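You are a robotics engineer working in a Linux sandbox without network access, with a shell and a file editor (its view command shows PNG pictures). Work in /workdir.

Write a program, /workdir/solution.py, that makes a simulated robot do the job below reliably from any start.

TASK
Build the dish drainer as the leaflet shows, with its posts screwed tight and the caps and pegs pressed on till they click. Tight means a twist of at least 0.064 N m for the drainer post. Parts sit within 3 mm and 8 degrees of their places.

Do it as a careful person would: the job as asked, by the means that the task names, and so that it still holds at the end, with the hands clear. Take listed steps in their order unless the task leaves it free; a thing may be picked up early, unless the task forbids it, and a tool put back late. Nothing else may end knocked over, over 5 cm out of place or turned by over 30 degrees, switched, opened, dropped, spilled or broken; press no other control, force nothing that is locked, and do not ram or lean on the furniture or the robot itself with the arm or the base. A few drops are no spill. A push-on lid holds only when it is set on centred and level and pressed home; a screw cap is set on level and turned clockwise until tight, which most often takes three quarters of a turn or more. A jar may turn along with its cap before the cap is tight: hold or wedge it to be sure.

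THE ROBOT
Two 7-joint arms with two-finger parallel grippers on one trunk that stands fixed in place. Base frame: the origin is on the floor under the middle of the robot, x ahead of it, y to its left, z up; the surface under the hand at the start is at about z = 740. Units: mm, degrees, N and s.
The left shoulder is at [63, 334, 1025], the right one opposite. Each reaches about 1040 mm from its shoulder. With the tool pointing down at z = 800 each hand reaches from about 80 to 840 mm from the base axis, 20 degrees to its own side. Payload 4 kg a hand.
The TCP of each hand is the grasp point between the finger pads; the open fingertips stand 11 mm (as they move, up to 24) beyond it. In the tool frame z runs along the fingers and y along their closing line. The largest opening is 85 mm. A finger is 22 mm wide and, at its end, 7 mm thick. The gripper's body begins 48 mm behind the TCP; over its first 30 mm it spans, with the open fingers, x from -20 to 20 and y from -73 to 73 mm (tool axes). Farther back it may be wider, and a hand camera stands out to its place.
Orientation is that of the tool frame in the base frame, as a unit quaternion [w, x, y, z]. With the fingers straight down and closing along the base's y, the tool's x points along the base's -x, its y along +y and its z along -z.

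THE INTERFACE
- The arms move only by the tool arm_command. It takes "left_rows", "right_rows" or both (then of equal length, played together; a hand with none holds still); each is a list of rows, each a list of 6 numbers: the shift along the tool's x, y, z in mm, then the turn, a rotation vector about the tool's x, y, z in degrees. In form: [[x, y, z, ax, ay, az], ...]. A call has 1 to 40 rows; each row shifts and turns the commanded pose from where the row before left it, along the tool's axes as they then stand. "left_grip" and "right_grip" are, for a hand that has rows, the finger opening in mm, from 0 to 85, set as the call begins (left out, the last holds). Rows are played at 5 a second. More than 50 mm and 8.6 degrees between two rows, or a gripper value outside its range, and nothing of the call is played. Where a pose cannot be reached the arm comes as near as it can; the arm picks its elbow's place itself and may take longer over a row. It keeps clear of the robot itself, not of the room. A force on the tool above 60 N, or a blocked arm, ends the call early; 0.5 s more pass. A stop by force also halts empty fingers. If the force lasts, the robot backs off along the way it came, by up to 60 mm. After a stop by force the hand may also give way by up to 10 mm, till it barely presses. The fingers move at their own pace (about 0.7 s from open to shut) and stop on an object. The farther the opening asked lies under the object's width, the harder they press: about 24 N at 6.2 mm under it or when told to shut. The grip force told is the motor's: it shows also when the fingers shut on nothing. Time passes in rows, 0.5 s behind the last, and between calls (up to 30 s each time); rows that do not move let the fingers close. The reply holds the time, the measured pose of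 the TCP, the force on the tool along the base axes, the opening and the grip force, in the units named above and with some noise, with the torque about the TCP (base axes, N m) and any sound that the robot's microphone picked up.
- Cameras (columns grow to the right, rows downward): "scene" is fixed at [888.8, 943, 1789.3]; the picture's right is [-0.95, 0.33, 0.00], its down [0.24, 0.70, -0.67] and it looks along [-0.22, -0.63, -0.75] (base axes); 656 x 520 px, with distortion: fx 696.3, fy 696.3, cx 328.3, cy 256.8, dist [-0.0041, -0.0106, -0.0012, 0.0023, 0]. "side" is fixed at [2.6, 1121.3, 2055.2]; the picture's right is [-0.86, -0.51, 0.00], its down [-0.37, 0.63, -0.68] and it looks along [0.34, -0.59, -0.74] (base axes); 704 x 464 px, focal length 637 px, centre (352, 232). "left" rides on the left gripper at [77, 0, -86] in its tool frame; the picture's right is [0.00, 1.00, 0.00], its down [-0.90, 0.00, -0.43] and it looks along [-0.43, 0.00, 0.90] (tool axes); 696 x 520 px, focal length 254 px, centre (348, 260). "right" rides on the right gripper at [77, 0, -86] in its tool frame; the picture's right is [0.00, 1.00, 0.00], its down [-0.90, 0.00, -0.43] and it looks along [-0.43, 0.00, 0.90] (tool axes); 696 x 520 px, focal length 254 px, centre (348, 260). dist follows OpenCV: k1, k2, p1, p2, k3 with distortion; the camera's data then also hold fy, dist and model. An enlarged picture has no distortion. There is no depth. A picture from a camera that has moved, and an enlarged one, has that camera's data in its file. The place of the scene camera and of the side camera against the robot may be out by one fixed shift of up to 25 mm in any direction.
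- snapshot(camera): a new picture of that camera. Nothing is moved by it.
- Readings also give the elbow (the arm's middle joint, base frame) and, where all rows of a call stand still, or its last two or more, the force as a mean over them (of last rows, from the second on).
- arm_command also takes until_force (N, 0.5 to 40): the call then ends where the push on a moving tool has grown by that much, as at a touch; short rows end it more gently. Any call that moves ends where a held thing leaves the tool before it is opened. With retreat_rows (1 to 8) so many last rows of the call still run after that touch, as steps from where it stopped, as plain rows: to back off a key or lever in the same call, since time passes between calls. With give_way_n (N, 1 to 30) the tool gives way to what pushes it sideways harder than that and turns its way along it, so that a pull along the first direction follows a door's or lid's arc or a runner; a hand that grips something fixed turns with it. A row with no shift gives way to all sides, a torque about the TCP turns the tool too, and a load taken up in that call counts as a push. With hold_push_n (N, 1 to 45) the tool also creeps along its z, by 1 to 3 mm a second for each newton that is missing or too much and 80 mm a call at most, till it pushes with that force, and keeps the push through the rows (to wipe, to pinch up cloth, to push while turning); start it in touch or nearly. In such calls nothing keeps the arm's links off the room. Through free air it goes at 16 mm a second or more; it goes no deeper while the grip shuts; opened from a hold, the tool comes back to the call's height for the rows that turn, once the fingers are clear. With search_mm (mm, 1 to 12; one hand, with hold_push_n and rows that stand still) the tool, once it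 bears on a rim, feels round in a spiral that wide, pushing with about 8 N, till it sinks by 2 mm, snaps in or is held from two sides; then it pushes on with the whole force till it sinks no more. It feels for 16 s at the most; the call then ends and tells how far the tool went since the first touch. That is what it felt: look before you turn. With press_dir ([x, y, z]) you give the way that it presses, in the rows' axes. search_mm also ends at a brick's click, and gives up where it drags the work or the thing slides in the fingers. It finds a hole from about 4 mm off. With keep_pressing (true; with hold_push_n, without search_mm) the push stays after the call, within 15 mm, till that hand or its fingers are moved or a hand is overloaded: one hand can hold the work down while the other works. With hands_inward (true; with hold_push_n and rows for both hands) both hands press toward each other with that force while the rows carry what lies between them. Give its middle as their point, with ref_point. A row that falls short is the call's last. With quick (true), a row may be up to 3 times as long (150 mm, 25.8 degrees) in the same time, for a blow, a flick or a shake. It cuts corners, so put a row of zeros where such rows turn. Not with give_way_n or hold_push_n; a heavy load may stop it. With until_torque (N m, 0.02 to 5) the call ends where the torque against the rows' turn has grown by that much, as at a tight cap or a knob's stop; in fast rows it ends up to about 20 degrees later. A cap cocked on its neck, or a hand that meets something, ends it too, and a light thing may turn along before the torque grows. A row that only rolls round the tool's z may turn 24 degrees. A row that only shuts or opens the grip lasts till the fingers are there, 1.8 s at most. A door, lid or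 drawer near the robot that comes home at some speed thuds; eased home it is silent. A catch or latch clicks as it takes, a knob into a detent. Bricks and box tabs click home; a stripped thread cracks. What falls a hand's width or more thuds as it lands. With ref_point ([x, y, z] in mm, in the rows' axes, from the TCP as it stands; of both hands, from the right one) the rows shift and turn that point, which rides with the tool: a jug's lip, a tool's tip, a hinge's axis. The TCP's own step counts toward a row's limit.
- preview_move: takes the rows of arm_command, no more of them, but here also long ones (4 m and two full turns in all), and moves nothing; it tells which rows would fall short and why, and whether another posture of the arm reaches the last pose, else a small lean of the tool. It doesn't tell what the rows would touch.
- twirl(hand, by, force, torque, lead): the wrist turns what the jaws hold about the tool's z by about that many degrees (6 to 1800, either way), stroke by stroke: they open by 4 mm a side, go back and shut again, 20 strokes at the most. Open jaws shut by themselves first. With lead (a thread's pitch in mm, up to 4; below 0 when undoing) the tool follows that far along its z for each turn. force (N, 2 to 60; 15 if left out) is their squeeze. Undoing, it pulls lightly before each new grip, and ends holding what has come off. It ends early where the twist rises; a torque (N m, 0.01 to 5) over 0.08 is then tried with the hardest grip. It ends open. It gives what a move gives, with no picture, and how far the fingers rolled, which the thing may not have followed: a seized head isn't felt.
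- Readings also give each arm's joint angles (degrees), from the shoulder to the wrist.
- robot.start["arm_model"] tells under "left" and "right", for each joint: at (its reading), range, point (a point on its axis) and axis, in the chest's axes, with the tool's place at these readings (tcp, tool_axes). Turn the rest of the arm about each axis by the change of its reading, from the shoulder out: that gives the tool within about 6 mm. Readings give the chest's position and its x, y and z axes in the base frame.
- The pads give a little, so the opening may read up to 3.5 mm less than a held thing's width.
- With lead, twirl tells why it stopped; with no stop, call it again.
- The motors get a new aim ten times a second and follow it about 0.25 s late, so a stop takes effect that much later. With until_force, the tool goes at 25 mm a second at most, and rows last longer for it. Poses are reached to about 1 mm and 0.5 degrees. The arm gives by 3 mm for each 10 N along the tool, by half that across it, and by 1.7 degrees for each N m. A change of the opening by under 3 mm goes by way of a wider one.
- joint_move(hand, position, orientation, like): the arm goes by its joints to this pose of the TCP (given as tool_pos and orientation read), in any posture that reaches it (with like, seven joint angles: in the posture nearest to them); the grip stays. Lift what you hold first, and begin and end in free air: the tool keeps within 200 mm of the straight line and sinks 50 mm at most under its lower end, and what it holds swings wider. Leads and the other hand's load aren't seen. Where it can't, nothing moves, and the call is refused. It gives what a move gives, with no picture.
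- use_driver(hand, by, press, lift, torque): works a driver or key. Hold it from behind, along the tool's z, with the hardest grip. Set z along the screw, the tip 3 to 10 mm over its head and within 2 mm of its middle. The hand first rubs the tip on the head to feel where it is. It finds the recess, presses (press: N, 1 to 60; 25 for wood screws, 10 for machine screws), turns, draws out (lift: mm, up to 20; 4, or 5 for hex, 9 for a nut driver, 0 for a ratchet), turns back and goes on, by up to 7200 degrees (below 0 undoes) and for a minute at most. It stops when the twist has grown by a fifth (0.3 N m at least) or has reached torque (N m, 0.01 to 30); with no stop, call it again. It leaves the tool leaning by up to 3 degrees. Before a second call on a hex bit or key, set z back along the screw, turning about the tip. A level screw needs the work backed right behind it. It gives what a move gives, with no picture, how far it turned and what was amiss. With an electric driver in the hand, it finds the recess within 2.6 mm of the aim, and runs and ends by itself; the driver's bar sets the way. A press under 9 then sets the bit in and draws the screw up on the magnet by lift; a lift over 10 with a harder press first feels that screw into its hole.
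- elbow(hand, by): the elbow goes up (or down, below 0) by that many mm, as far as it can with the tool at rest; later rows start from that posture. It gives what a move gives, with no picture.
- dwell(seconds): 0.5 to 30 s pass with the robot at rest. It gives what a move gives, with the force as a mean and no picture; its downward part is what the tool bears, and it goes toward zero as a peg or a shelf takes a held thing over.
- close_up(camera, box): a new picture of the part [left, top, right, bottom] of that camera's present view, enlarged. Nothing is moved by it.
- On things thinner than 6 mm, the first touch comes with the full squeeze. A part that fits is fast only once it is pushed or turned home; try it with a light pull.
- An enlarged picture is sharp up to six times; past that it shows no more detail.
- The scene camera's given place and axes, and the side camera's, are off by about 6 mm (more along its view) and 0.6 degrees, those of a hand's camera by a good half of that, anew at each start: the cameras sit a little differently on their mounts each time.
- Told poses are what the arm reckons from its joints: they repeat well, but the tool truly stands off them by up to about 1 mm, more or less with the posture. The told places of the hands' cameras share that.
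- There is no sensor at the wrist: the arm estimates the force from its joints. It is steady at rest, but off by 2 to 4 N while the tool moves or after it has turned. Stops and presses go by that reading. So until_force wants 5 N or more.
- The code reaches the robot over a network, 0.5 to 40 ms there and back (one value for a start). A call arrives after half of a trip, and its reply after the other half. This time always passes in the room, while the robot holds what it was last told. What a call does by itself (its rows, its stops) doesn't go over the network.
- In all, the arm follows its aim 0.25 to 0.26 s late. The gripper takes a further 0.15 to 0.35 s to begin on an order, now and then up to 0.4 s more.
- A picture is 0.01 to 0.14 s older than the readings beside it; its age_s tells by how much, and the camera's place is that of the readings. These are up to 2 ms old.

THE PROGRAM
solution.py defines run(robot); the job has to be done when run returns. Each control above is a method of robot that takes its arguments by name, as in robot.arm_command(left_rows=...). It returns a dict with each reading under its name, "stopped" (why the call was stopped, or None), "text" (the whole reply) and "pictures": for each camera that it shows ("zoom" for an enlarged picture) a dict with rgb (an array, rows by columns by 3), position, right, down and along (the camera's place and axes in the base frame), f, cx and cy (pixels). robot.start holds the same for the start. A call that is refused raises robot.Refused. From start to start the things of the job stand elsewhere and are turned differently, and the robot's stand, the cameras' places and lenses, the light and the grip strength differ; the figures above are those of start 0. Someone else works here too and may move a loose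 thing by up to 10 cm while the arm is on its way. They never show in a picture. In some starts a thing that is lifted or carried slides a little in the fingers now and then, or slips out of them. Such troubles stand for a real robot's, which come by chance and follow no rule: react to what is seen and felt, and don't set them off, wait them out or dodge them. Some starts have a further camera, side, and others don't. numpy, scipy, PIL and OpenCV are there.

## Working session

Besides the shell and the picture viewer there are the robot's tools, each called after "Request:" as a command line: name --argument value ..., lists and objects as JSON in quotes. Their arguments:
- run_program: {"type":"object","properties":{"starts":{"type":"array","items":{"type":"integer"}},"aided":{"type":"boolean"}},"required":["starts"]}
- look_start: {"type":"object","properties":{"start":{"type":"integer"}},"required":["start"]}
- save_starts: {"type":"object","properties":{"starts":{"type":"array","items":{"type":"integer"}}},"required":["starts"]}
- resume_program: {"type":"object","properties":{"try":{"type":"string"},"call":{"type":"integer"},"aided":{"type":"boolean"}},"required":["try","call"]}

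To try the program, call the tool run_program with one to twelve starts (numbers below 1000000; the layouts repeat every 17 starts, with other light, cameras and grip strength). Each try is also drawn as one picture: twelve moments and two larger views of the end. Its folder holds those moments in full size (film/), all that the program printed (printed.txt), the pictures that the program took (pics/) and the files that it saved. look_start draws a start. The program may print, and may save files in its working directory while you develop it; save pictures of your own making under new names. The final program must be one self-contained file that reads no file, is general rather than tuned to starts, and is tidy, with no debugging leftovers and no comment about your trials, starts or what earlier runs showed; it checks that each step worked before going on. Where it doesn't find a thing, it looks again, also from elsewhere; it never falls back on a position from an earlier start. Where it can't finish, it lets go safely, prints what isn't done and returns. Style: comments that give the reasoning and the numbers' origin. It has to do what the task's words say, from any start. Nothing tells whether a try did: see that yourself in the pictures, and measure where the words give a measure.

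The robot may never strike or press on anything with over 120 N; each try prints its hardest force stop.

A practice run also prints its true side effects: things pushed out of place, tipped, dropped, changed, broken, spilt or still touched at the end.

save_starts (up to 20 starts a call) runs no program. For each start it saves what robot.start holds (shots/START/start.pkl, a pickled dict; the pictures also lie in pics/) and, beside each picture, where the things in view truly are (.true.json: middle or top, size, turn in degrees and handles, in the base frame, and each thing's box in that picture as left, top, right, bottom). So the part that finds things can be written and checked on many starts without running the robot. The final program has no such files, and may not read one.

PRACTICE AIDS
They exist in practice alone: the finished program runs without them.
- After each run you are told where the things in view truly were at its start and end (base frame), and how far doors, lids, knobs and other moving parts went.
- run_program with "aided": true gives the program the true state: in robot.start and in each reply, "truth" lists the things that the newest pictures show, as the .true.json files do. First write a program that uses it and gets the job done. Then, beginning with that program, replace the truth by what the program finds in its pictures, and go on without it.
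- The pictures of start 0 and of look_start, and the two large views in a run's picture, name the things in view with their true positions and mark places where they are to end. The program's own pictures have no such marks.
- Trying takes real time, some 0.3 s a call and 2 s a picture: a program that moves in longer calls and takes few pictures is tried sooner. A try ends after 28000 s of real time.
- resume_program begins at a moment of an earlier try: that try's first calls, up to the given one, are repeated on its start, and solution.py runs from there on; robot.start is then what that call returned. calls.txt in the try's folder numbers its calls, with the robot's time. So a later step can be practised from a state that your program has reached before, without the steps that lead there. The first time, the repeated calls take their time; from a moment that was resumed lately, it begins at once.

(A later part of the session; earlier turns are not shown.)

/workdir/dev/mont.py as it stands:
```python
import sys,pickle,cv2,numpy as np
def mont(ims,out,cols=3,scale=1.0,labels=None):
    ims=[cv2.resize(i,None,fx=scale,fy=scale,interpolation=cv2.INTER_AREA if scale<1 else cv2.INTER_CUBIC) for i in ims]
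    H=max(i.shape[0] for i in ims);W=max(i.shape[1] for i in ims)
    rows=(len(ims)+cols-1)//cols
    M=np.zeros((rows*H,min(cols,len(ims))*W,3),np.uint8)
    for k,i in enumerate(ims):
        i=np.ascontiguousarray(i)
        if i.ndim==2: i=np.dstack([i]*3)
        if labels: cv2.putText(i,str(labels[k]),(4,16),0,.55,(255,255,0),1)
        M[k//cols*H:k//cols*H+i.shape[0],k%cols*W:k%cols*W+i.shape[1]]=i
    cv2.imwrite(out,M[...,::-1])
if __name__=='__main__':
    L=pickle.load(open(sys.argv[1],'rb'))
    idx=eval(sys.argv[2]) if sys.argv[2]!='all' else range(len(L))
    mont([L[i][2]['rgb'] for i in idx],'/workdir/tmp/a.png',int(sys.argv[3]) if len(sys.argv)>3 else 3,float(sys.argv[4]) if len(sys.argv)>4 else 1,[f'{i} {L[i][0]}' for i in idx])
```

```bash
cd /workdir && cat src/f_job.py dev/hooks.py dev/lib.py dev/show.py
```

```text
# ---------------------------------------------------------------------------- the job

# seats: poses on the base; entry: how far above its seat a part first meets the drainer;
# force: what pushes it home
Step = namedtuple("Step", "shape seats entry force")
STEPS = (
    Step(HOOP, [pose((x, 0, 12)) @ spin(90) for x, _, _ in HOLES[::2]], 15.3, 12),
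    Step(POST, [pose((x, y, 17.5)) for x, y, _ in STUDS], 9, 8),
    Step(SHELF, [SHELF_SEAT], 18, 5),
    Step(CAP, [SHELF_SEAT @ pose((x, y, 4)) for x in (49, -49) for y in (-88, 88)], 14, 30),
    Step(PEG, [SHELF_SEAT @ pose((0, y, 4)) for y in (-63, 63)], 10, 30),
    Step(CUP, [SHELF_SEAT @ pose((0, 0, -57))], 61, 5),
)
TRIES = 4


class Job:
    """Takes the parts to their seats."""

    def __init__(self, robot):
        self.arms = Arms(robot)
        self.bench = Bench(self.arms)
        # While a part is held: the part, its pose in the tool frame, and its width.
        self.part = self.held = self.width = None

    @property
    def hand(self):
        return self.bench.busy

    @property
    def tool(self):
        return self.arms.tool(self.hand)

    def height_over(self, goal):
        return (self.tool @ self.held)[2, 3] - goal[2, 3]

    # -- choosing

    def choose(self, shape, goal):
        """The loose part of this kind that is nearest to the goal, freshly looked at."""
        parts = [part for part in self.bench.loose if part.shape is shape]
        near = None
        if parts:
            part = min(parts, key=lambda each: norm(each.centre - goal[:3, 3]))
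            if self.bench.examine(part):
                return part
            self.bench.loose.remove(part)
            near = part.centre
        part = self.bench.seek(shape, near)
        if part is None:
            raise Setback(f"no {shape.name} was found")
        return part

    def free_spots(self, part):
        """Places on the bare table with room all round, those between the arms first."""
        bench = self.bench
        taken = (bench.terrain(part).heights > TABLE) | (bench.table == 0)
        room = CELL * cv2.distanceTransform(1 - taken.astype(np.uint8), cv2.DIST_L2, 5)
        spots = CORNER + CELL * np.moveaxis(np.indices(GRID), 0, -1)
        size = norm(part.shape.vertices - part.shape.middle).max()
        costs = np.where(room > size + 12, norm(spots - (450, 0)) - 4 * np.minimum(room - size, 55), np.inf)
        for _ in range(6):
            if np.isfinite(costs.min()):
                spot = spots.reshape(-1, 2)[costs.argmin()]
                costs[around(spot, 130) > 0] = np.inf
                yield [pose((*spot, TABLE)) @ spin(yaw) @ pose(-part.shape.centre(rest) * (1, 1, 0)) @ rest
                       for rest, period in part.shape.rests[part.shape is HOOP:2]
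                       for yaw in range(0, max(period, 1), 60)]

    def plan(self, part, goal):
        """A move to the goal, or else to a spot on the table from which there is one."""
        terrain, tools = self.bench.terrain(part), {hand: self.arms.tool(hand) for hand in HANDS}
        move = plan_move(part.shape, part.pose, [goal], terrain, tools, True)
        if move:
            return move
        for rests in self.free_spots(part):
            for rest in rests:
                move = plan_move(part.shape, part.pose, [rest], terrain, tools, False)
                if move and plan_move(part.shape, rest, [goal], terrain, tools, True):
                    return move
        raise Setback(f"no grip takes the {part.shape.name} to its place")

    # -- taking and carrying

    def take(self, part, move):
        arms, bench, hand, shape = self.arms, self.bench, move.hand, part.shape
        held, width = inverse(move.pick) @ part.pose, move.grip.width
        opening = min(width + move.gap, 85)
        tips = moved(move.pick, gripper_points(round(opening))[0])[:, 2].min()
        rise = moved(part.pose, shape.vertices)[:, 2].max() + 15 - tips
        bench.move(hand, raised(move.pick, rise), opening)

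        # A last look, in case the part has been moved while the hand was on its way.
        view = arms.look(hand, moved(part.pose, shape.vertices))
        found = fit(shape, part.pose, [view], (1.5, 1.5, 0.3, 0.3, 0.3, 1), known=bench.screens(part))
        if found.agreement < 0.45 or apart(found.pose, part.pose)[0] > 4:
            raise Setback(f"the {shape.name} is not where it was")
        part.pose = found.pose
        pick = part.pose @ inverse(held)
        arms.settle(hand, raised(pick, rise), 1)
        arms.lower(hand, rise, (5, 1))
        if arms.tool(hand)[2, 3] - pick[2, 3] > 4:
            raise Setback(f"the fingers met something above the {shape.name}")

        # The fingers centre the part along their closing line, and only along that.
        held = inverse(arms.tool(hand)) @ part.pose
        held[1, 3] -= (inverse(arms.tool(hand)) @ pick)[1, 3]
        arms.set_fingers(hand, 0)
        bench.busy, self.part, self.held, self.width = hand, part, held, width
        self.check_hold()
        arms.follow(hand, [raised(self.tool, 24)], (6, 2))
        self.check_hold()

    def check_hold(self):
        """The pads give by up to 3.5 mm; empty fingers read under 1 mm."""
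        self.part.pose = self.tool @ self.held
        if not max(self.width - 4.5, 0.8) < self.arms.opening(self.hand) < self.width + 3:
            raise Setback(f"the {self.part.shape.name} is not in the fingers")

    def place_for(self, goals, seated):
        place = plan_place(self.hand, self.tool, self.part.shape, self.held, self.width, goals,
                           self.bench.terrain(self.part), seated)
        if place is None:
            raise Setback(f"held like this, the {self.part.shape.name} does not get to its place")
        return place

    def carry(self, goal):
        if apart(self.tool, goal)[0] < 45 and apart(self.tool, goal)[1] < 20:
            self.arms.settle(self.hand, goal)
        else:
            load = moved(self.held, shape_points(self.part.shape))
            self.bench.move(self.hand, goal, load=load, without=self.part)
        self.check_hold()

    def look_at_held(self):
        """Measures how the part sits in the fingers, and where the drainer is."""
        part = self.part
        self.check_hold()
        views, known = self.bench.close_views(self.hand, part), self.bench.screens(part)
        found = fit(part.shape, part.pose, views, (2, 0.5, 1.5, 1.5, 2.5, 1), self.tool, known)
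        if found.agreement < 0.75:
            # It has slid: down, or round the line between the pads.
            pads = self.tool @ pose((0, 0, finger_reach(self.width) - 12))
            guesses = [raised(pads @ pose(turn=(0, swing, 0)) @ inverse(pads) @ part.pose, -drop)
                       for swing in (0, 12, -12, 30, -30) for drop in (0, 8)]
            found = max([found] + [fit(part.shape, guess, views, (4, 0.8, 4, 3, 6, 2), self.tool, known)
                                   for guess in guesses], key=lambda each: each.agreement)
        if found.agreement < 0.45:
            raise Setback(f"the {part.shape.name} is not seen in the fingers")
        part.pose, self.held = found.pose, inverse(self.tool) @ found.pose

    def let_go(self):
        hand = self.hand
        self.part.pose = self.tool @ self.held
        self.arms.set_fingers(hand, self.width + LEAVE_GAP)
        self.bench.busy = self.part = None
        return hand

    def put_down(self, goals):
        place = self.place_for(goals, False)
        self.carry(raised(place, 20))
        self.arms.lower(self.hand, 21)
        hand = self.let_go()
        self.arms.follow(hand, [raised(self.arms.tool(hand), 40)], GENTLE)

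    # -- fitting

    def miss(self, seat, T):
        """How far a part at this pose is from its seat: sideways, upward, and in its lean."""
        offset = inverse(self.bench.base @ seat) @ T
        return norm(offset[:2, 3]), offset[2, 3], lean_of(offset)

    def insert(self, step, seat):
        """Brings the held part over its seat, lowers it until it has entered, and presses."""
        bench, arms = self.bench, self.arms
        self.carry(raised(self.place_for([bench.base @ seat], True), step.entry + 25))
        bench.post_watcher(self.hand, step.shape.centre(raised(bench.base @ seat, step.entry)))
        for _ in range(5):
            self.look_at_held()
            aside, _, lean = self.miss(seat, self.part.pose)
            goal = bench.base @ seat
            self.carry(raised(self.place_for([goal], True), step.entry + 6))
            if aside > 5 or lean > 3:
                continue
            arms.lower(self.hand, self.height_over(goal) + 1)
            searched = self.height_over(goal) > step.entry - 3.5
            if searched:
                arms.press(self.hand, 8, 2, search_mm=4)
            if self.height_over(goal) < step.entry - 3.5:
                arms.press(self.hand, step.force, 2)
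                if searched:
                    self.look_at_held()
                self.check_hold()
                aside, above, lean = self.miss(seat, self.part.pose)
                print("IN", step.shape.name, np.round((aside, above, lean), 1), searched, arms.clicks)
                if aside < 4 and above < step.entry - 3.5 and lean < 6:
                    return
            arms.follow(self.hand, [raised(self.tool, step.entry + 8 - self.height_over(goal))],
                        GENTLE, rest=2)
        raise Setback(f"the {step.shape.name} does not enter its seat")

    def press_home(self, hand, part, seat):
        """Presses a part that sits on its pin with the shut fingertips."""
        bench, arms = self.bench, self.arms
        top, terrain = part.shape.vertices[:, 2].max(), bench.terrain(part)
        for slant, side in itertools.product(SLANTS, (hand, OTHER[hand])):
            touch = inverse(grip((0, 0, top), 0, 0, slant).tool)
            place = plan_place(side, arms.tool(side), part.shape, touch, 0, [bench.base @ seat],
                               terrain, True)
            if place is not None:
                bench.move(side, raised(place, 22), 0)
                arms.settle(side, raised(place, 18))
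                arms.lower(side, 20)
                arms.press(side, 42, 2)
                print("PRESSED", (arms.tool(side) @ touch)[2, 3] - (bench.base @ seat)[2, 3], arms.clicks)
                arms.follow(side, [raised(place, 45)], GENTLE, 40, rest=2)
                return side
        raise Setback(f"no hand can press on the {part.shape.name}")

    def screw(self, hand, post):
        """Turns a post that sits on its stud clockwise until it is tight."""
        arms, bench = self.arms, self.bench
        hand, stroke = plan_stroke(post.pose, bench.terrain(post), hand)
        if hand is None:
            raise Setback("no hand can turn the post")
        upright = lean_of(stroke[0]) > 177
        angle = 10 * (len(stroke) - 1)
        bench.move(hand, raised(stroke[0], 50), 14 + LEAVE_GAP)
        arms.follow(hand, [stroke[0]], GENTLE)
        turns = raised(stroke, -np.arange(len(stroke)) * 10 / 360)
        for count in range(-(-1250 // angle)):
            if count:
                arms.follow(hand, stroke[::-1], BRISK if upright else STEADY, rest=1)
            arms.settle(hand, stroke[0], 1.2)
            arms.set_fingers(hand, 0)
            if not 9.5 < arms.opening(hand) < 17:
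                raise Setback("the post is not in the fingers")
            offset = arms.tool(hand) @ inverse(stroke[0])
            arms.follow(hand, offset @ turns, BRISK if upright else STEADY)
            arms.set_fingers(hand, 14 + LEAVE_GAP)
        if upright:
            arms.follow(hand, stroke[:len(stroke) // 3:-1], BRISK, rest=1)
            arms.settle(hand, stroke[len(stroke) // 3 + 1], 1)
            arms.call("twirl", hand=hand, by=720, force=20, torque=0.085, lead=1)
        return hand

    def install(self, step, seat):
        """One try at filling a seat; tells whether it is filled."""
        bench, arms, shape = self.bench, self.arms, step.shape
        part = self.choose(shape, bench.base @ seat)
        goal = bench.base @ seat
        move = self.plan(part, goal)
        self.take(part, move)
        if move.goal is not goal:
            self.put_down([move.goal])
            return False
        clicks = arms.clicks
        self.insert(step, seat)
        hand = self.let_go()
        if shape is POST:
            part.pose = pose((*part.pose[:2, 3], TABLE + seat[2, 3]))
            hand = self.screw(hand, part)
        arms.follow(hand, [raised(arms.tool(hand), 45)], GENTLE, rest=1)
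        if shape in (CAP, PEG) and arms.clicks == clicks:
            hand = self.press_home(hand, part, seat)
        part.pose = bench.base @ seat
        views = bench.close_views(hand, part)
        found = fit(shape, bench.base @ seat, views, (2, 2, 3, 2, 2, 2), known=bench.screens(part))
        print("SEATED", shape.name, found.agreement.round(2), np.round(self.miss(seat, found.pose), 1))
        bench.loose.remove(part)
        bench.fitted.append((shape, seat))
        return True

    def recover(self):
        """Ends a failed try with empty hands."""
        if self.hand is None:
            return
        try:
            self.check_hold()
            self.put_down([rest for rests in self.free_spots(self.part) for rest in rests])
        except Setback as setback:
            print(f"Setback: {setback}.")
            if self.hand is not None:
                part = self.part
                self.let_go()
                part.pose = part.shape.set_down(part.pose, self.bench.ground[cell_of(part.centre)])

    def build(self):
        if self.bench.base is None:
            self.bench.survey()
        for step in STEPS:
            for seat in step.seats[sum(shape is step.shape for shape, _ in self.bench.fitted):]:
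                for _ in range(TRIES):
                    try:
                        if self.install(step, seat):
                            break
                    except Setback as setback:
                        print(f"Setback: {setback}.")
                        self.recover()
                else:
                    print("GAVE UP", step.shape.name)
                    return
        for hand in HANDS:
            self.bench.park(hand)


def run(robot):
    Job(robot).build()


# ======== DEV HOOKS
import pickle, os, time, sys, json, traceback, inspect
np.set_printoptions(precision=1, suppress=True, linewidth=200)
CFG = json.load(open('/workdir/dev/cfg.json'))
class D: n=0; t=0; pic=0; job=None; fit=0; views=[]; quiet=0; t0=time.time()
LOG=open('log.txt','w',buffering=1)
def log(*a): print('%4d %6.1f'%(D.n,D.t),*a,file=LOG)
_print=print
def print(*a,**k):
    if a[0] not in('IN','SEATED','PRESSED'): _print(*a,**k)
    if 'file' not in k: log('PRINT',*a)
def ps(T): return '%s %s'%(T[:3,3],turn_of(T))
def tl(T):
    t,y=tilt_and_yaw(T);return '%s y%.0f t%s'%(T[:3,3],y,t[:2].round())
class Rob:
    def __init__(s,r): s.r=r;s.start=r.start;s.Refused=r.Refused
    def __getattr__(s,name):
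        def f(**k):
            r=getattr(s.r,name)(**k);D.n+=1
            if 't' in r and 'left_tool_pos' in r:
                D.t=r['t'];h=k.get('hand') or ('left' if 'left_rows' in k else 'right')
                ex=[l for l in r['text'].split('\n') if not l.startswith(('left_','right_','chest','t:')) and 'joints allow' not in l]
                w,x,y,z=r[h+'_orientation'];T=pose(r[h+'_tool_pos'],Rotation.from_quat([x,y,z,w]).as_rotvec(degrees=True))
                st=[fr.function for fr in inspect.stack(0)[2:7] if fr.function not in('call','play','follow')][:2]
                log(h[0],'/'.join(st),len(k.get(h+'_rows',[])) or name,{a:b for a,b in k.items() if a in('hold_push_n','search_mm',h+'_grip')} or '',tl(T),'F',r[h+'_contact_force'],'w',r[h+'_gripper_width'],r[h+'_finger_force'],'j7 %.0f ey %.0f'%(r[h+'_joint angles'][6],r[h+'_elbow'][1]),'!! '+' | '.join(ex) if ex else '')
            return r
        return f
_look=Arms.look
def look(s,hand,points=None):
    v=_look(s,hand,points);v.n=D.n;v.hand=hand
    os.makedirs('v',exist_ok=True)
    sm=v.smooth;v.smooth=None;pickle.dump(v.__dict__|{'lens':v.lens.__dict__},open('v/%04d.pkl'%D.n,'wb'));v.smooth=sm
    log('look',hand,'f%.0f'%v.focal);return v
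Arms.look=look
SH={s.name:s for s in (BASE,HOOP,POST,CAP,PEG,CUP,SHELF,LEAFLET)}
_fit=fit
def fit(shape,guess,views,spread,axes=None,known=()):
    f=_fit(shape,guess,views,spread,axes,known);who=inspect.stack(0)[1].function
    if who not in('find','find_empty_base','<listcomp>'):
        D.fit+=1;d=shape.centre(f.pose)-shape.centre(guess);r=turn_of(f.pose@inverse(guess))
        if axes is not None: d,r=d@axes[:3,:3],r@axes[:3,:3]
        log('  fit#%d'%D.fit,who,shape.name,[v.n for v in views],'a%.2f n%d'%(f.agreement,f.count),'c',shape.centre(f.pose),'lean %.1f'%lean_of(f.pose),'d',d,r)
        os.makedirs('f',exist_ok=True)
        pickle.dump(dict(shape=shape.name,marks=shape.marks if shape.name not in SH else None,guess=guess,views=[(v.n,v.told,v.hand_pieces[8:],v.lens.error) for v in views],spread=spread,axes=axes,known=[k.astype(np.float32) for k in known],pose=f.pose),open('f/%04d.pkl'%D.fit,'wb'))
    return f
_pm=plan_move
def plan_move(shape,start,goals,terrain,tools,seated):
    t=time.time();m=_pm(shape,start,goals,terrain,tools,seated)
    log('plan',shape.name,seated,'%.1fs'%(time.time()-t),m and (m.hand,round(m.cost,1),tl(m.pick),ps(m.grip.tool)));return m
def state(j):
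    b=j.bench
    return dict(n=D.n,table=b.table,ground=b.ground,base=b.base,leaflet=b.leaflet,loose=[(p.shape.name,p.pose) for p in b.loose],fitted=[(s.name,T) for s,T in b.fitted],lenses={h:l.__dict__ for h,l in j.arms.lenses.items()})
def restore(j,S):
    b=j.bench;b.table,b.ground,b.base,b.leaflet=S['table'],S['ground'],S['base'],S['leaflet'];D.n=S['n']
    b.loose=[Part(SH[n],T) for n,T in S['loose']];b.fitted=[(SH[n],T) for n,T in S['fitted']]
    for h in HANDS: j.arms.lenses[h].__dict__.update(S['lenses'][h])
_install=Job.install
class Stop(BaseException): pass
def install(s,step,seat):
    import gzip
    pickle.dump(state(s),gzip.open('state%04d.gz'%D.n,'wb'))
    log('==== install',step.shape.name,len(s.bench.fitted),'real %.0f'%(time.time()-D.t0))
    if not s.bench.fitted: log('parts',*['\n      %s %s lean %.0f'%(p.shape.name,p.centre,lean_of(p.pose)) for p in s.bench.loose],'\n base',ps(s.bench.base),'leaflet',ps(s.bench.leaflet),[ps(l.error) for l in s.arms.lenses.values()])
    if len(s.bench.fitted)>=CFG.get('stop',99): raise Stop
    return _install(s,step,seat)
Job.install=install
_init=Job.__init__
def init(s,robot):
    _init(s,Rob(robot));D.job=s
    if CFG.get('resume'):
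        import gzip
        restore(s,pickle.load(gzip.open(CFG['resume'])))
Job.__init__=init
_run=run
def run(robot):
    try: _run(robot)
    except Stop: pass
    except Exception: _print(traceback.format_exc()[-900:]);log(traceback.format_exc())
    print('end t %.0f real %.0f calls %d'%(D.t,time.time()-D.t0,D.n))
import pickle,json,time,sys,glob,gzip,os
for f in sorted(glob.glob('/workdir/src/[a-f]_*.py')): exec(compile(open(f).read(),f,'exec'))
sys.path.insert(0,'/workdir/dev')
from mont import mont
np.set_printoptions(precision=2,suppress=True,linewidth=170)
SH={s.name:s for s in (BASE,HOOP,POST,CAP,PEG,CUP,SHELF,LEAFLET)}
def rdir(run): return glob.glob(f'/workdir/runs/{run}*')[0]
def getv(run,n):
    d=pickle.load(open(f'{rdir(run)}/v/{n:04d}.pkl','rb'));v=View.__new__(View);v.__dict__=d
    l=Lens();l.__dict__=d['lens'];v.lens=l;v.smooth=np.dstack(v.layers()[:2]);return v
def getf(run,k):
    F=pickle.load(open(f'{rdir(run)}/f/{k:04d}.pkl','rb'));V=[]
    for n,told,extra,err in F['views']:
        v=getv(run,n);v.told=told;v.hand_pieces=v.hand_pieces[:len(v.hand_pieces)]+list(extra);v.lens.error=err;V.append(v)
    F['views']=V;F['shape']=SH.get(F['shape']) or Shape('x','dark',[TRAY],marks=F['marks']);F['known']=[k.astype(float) for k in F['known']];return F
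def draw(view,items,known=(),mask=True):
    im=view.rgb.copy()
    if mask:
        for c in cv2.findContours(view.fingers,cv2.RETR_LIST,cv2.CHAIN_APPROX_NONE)[0]: cv2.drawContours(im,[c],-1,(0,120,255),1)
    for shape,T in items:
        line=outline(shape,T,view,known)
        if len(line.points)<2: continue
        e,ok=find_edges(view,line,T,1.2)
        for u,k in zip(view.project(moved(T,line.points)),ok): cv2.circle(im,tuple(int(round(v)) for v in u),1,(0,255,0) if k else (255,255,0),-1)
    return im
def truth(s):
    D={}
    for f in glob.glob(f'/workdir/shots/{s%17}/pics/*.true.json'):
        for t in json.load(open(f))['things']: D[(t['name'],tuple(t['centre']))]=t
    return list(D.values())
def getbench(run,n=None):
    f=sorted(glob.glob(rdir(run)+'/state*.gz'))[0] if n is None else f'{rdir(run)}/state{n:04d}.gz'
    S=pickle.load(gzip.open(f));b=Bench(None);b.table,b.ground,b.base,b.leaflet=S['table'],S['ground'],S['base'],S['leaflet']
    b.loose=[Part(SH[n],T) for n,T in S['loose']];b.fitted=[(SH[n],T) for n,T in S['fitted']];b.S=S;return b
# show.py RUN item... ; item = fit number, or vN for a plain view
exec(open('/workdir/dev/lib.py').read())
ims=[];lab=[];run=sys.argv[1]
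for a in sys.argv[2:]:
    if ':' in a: run,a=a.split(':')
    if a[0]=='v': ims.append(getv(run,int(a[1:])).rgb);lab.append(a)
    else:
        F=getf(run,int(a))
        for v in F['views']: ims.append(draw(v,[(F['shape'],F['pose'])],F['known']));lab.append(f'#{a} v{v.n}')
mont(ims,'/workdir/tmp/a.png',3 if len(ims)!=4 else 2,float(os.environ.get('S',.85)),lab)
```

```bash
cd /workdir && for s in 17 20 24 33; do echo == $s; grep -h '!!' runs/014_start$s/log.txt | sed 's/.*!! //' | sed 's/[0-9.-]\+/N/g' | sort | uniq -c | sort -rn | head -20; done; ls runs/014_start20 | head -40
```

```text
== 17
      3 stopped in row N (left hand): the force on the tool changed by as much as was asked; the commanded pose now lies on the row's line, as far along as the tool got
      3 fingers rolled: N | strokes: N | stopped: the twist at the wrist rose to the torque asked for
      1 the left tool went since the first touch: [N, N, N]
      1 stopped in row N (right hand): the force on the tool changed by as much as was asked; the commanded pose now lies on the row's line, as far along as the tool got
      1 right hand out of reach, approached as far as the arm can: row N
      1 left hand out of reach, approached as far as the arm can: row N
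      1 heard: thud
== 20
     10 stopped in row N (left hand): the force on the tool changed by as much as was asked; the commanded pose now lies on the row's line, as far along as the tool got
      7 left hand out of reach, approached as far as the arm can: row N (row N: the arm would meet the other arm; short by N mm and N degrees)
      7 heard: snap
      5 heard: pop
      4 the left tool went since the first touch: [N, N, N] | heard: snap | stopped in row N (left hand): it sank and bears again, or is held from two sides; the commanded pose is now the measured one
      4 left hand out of reach, approached as far as the arm can: row N
      4 fingers rolled: N | strokes: N | stopped: the twist at the wrist rose to the torque asked for
      2 stopped in row N (right hand): the force on the tool changed by as much as was asked; the commanded pose now lies on the row's line, as far along as the tool got
      1 the left tool went since the first touch: [N, N, N] | stopped in row N (left hand): it sank and bears again, or is held from two sides; the commanded pose is now the measured one
      1 the left tool went since the first touch: [N, N, N]
      1 stopped in row N (left hand): the held thing left the tool; the commanded pose is now the measured one
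== 24
      7 stopped in row N (left hand): the force on the tool changed by as much as was asked; the commanded pose now lies on the row's line, as far along as the tool got
      4 fingers rolled: N | strokes: N | stopped: the twist at the wrist rose to the torque asked for
      2 the left tool went since the first touch: [N, N, N] | heard: snap | stopped in row N (left hand): it sank and bears again, or is held from two sides; the commanded pose is now the measured one
      2 left hand out of reach, approached as far as the arm can: row N
      2 heard: pop
      1 the left tool went since the first touch: [N, N, N] | stopped in row N (left hand): it sank and bears again, or is held from two sides; the commanded pose is now the measured one
      1 right hand out of reach, approached as far as the arm can: row N
== 33
      4 fingers rolled: N | strokes: N | stopped: the twist at the wrist rose to the torque asked for
      3 stopped in row N (right hand): the force on the tool changed by as much as was asked; the commanded pose now lies on the row's line, as far along as the tool got
      3 heard: snap
      2 the right tool went since the first touch: [N, N, N] | stopped in row N (right hand): it sank and bears again, or is held from two sides; the commanded pose is now the measured one
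      2 stopped in row N (left hand): the force on the tool changed by as much as was asked; the commanded pose now lies on the row's line, as far along as the tool got
      2 heard: pop
      1 the right tool went since the first touch: [N, N, N] | heard: snap | stopped in row N (right hand): it sank and bears again, or is held from two sides; the commanded pose is now the measured one
      1 the left tool went since the first touch: [N, N, N]
      1 right hand out of reach, approached as far as the arm can: row N
calls.txt
f
film
film.png
log.txt
pics
printed.txt
solution.py
state0073.gz
state0103.gz
state0134.gz
state0165.gz
state0196.gz
state0214.gz
state0243.gz
state0307.gz
state0367.gz
state0426.gz
state0486.gz
state0518.gz
state0564.gz
state0599.gz
state0636.gz
state0694.gz
state0728.gz
state0769.gz
state0815.gz
state0855.gz
state0893.gz
state0969.gz
state1030.gz
state1068.gz
v
```

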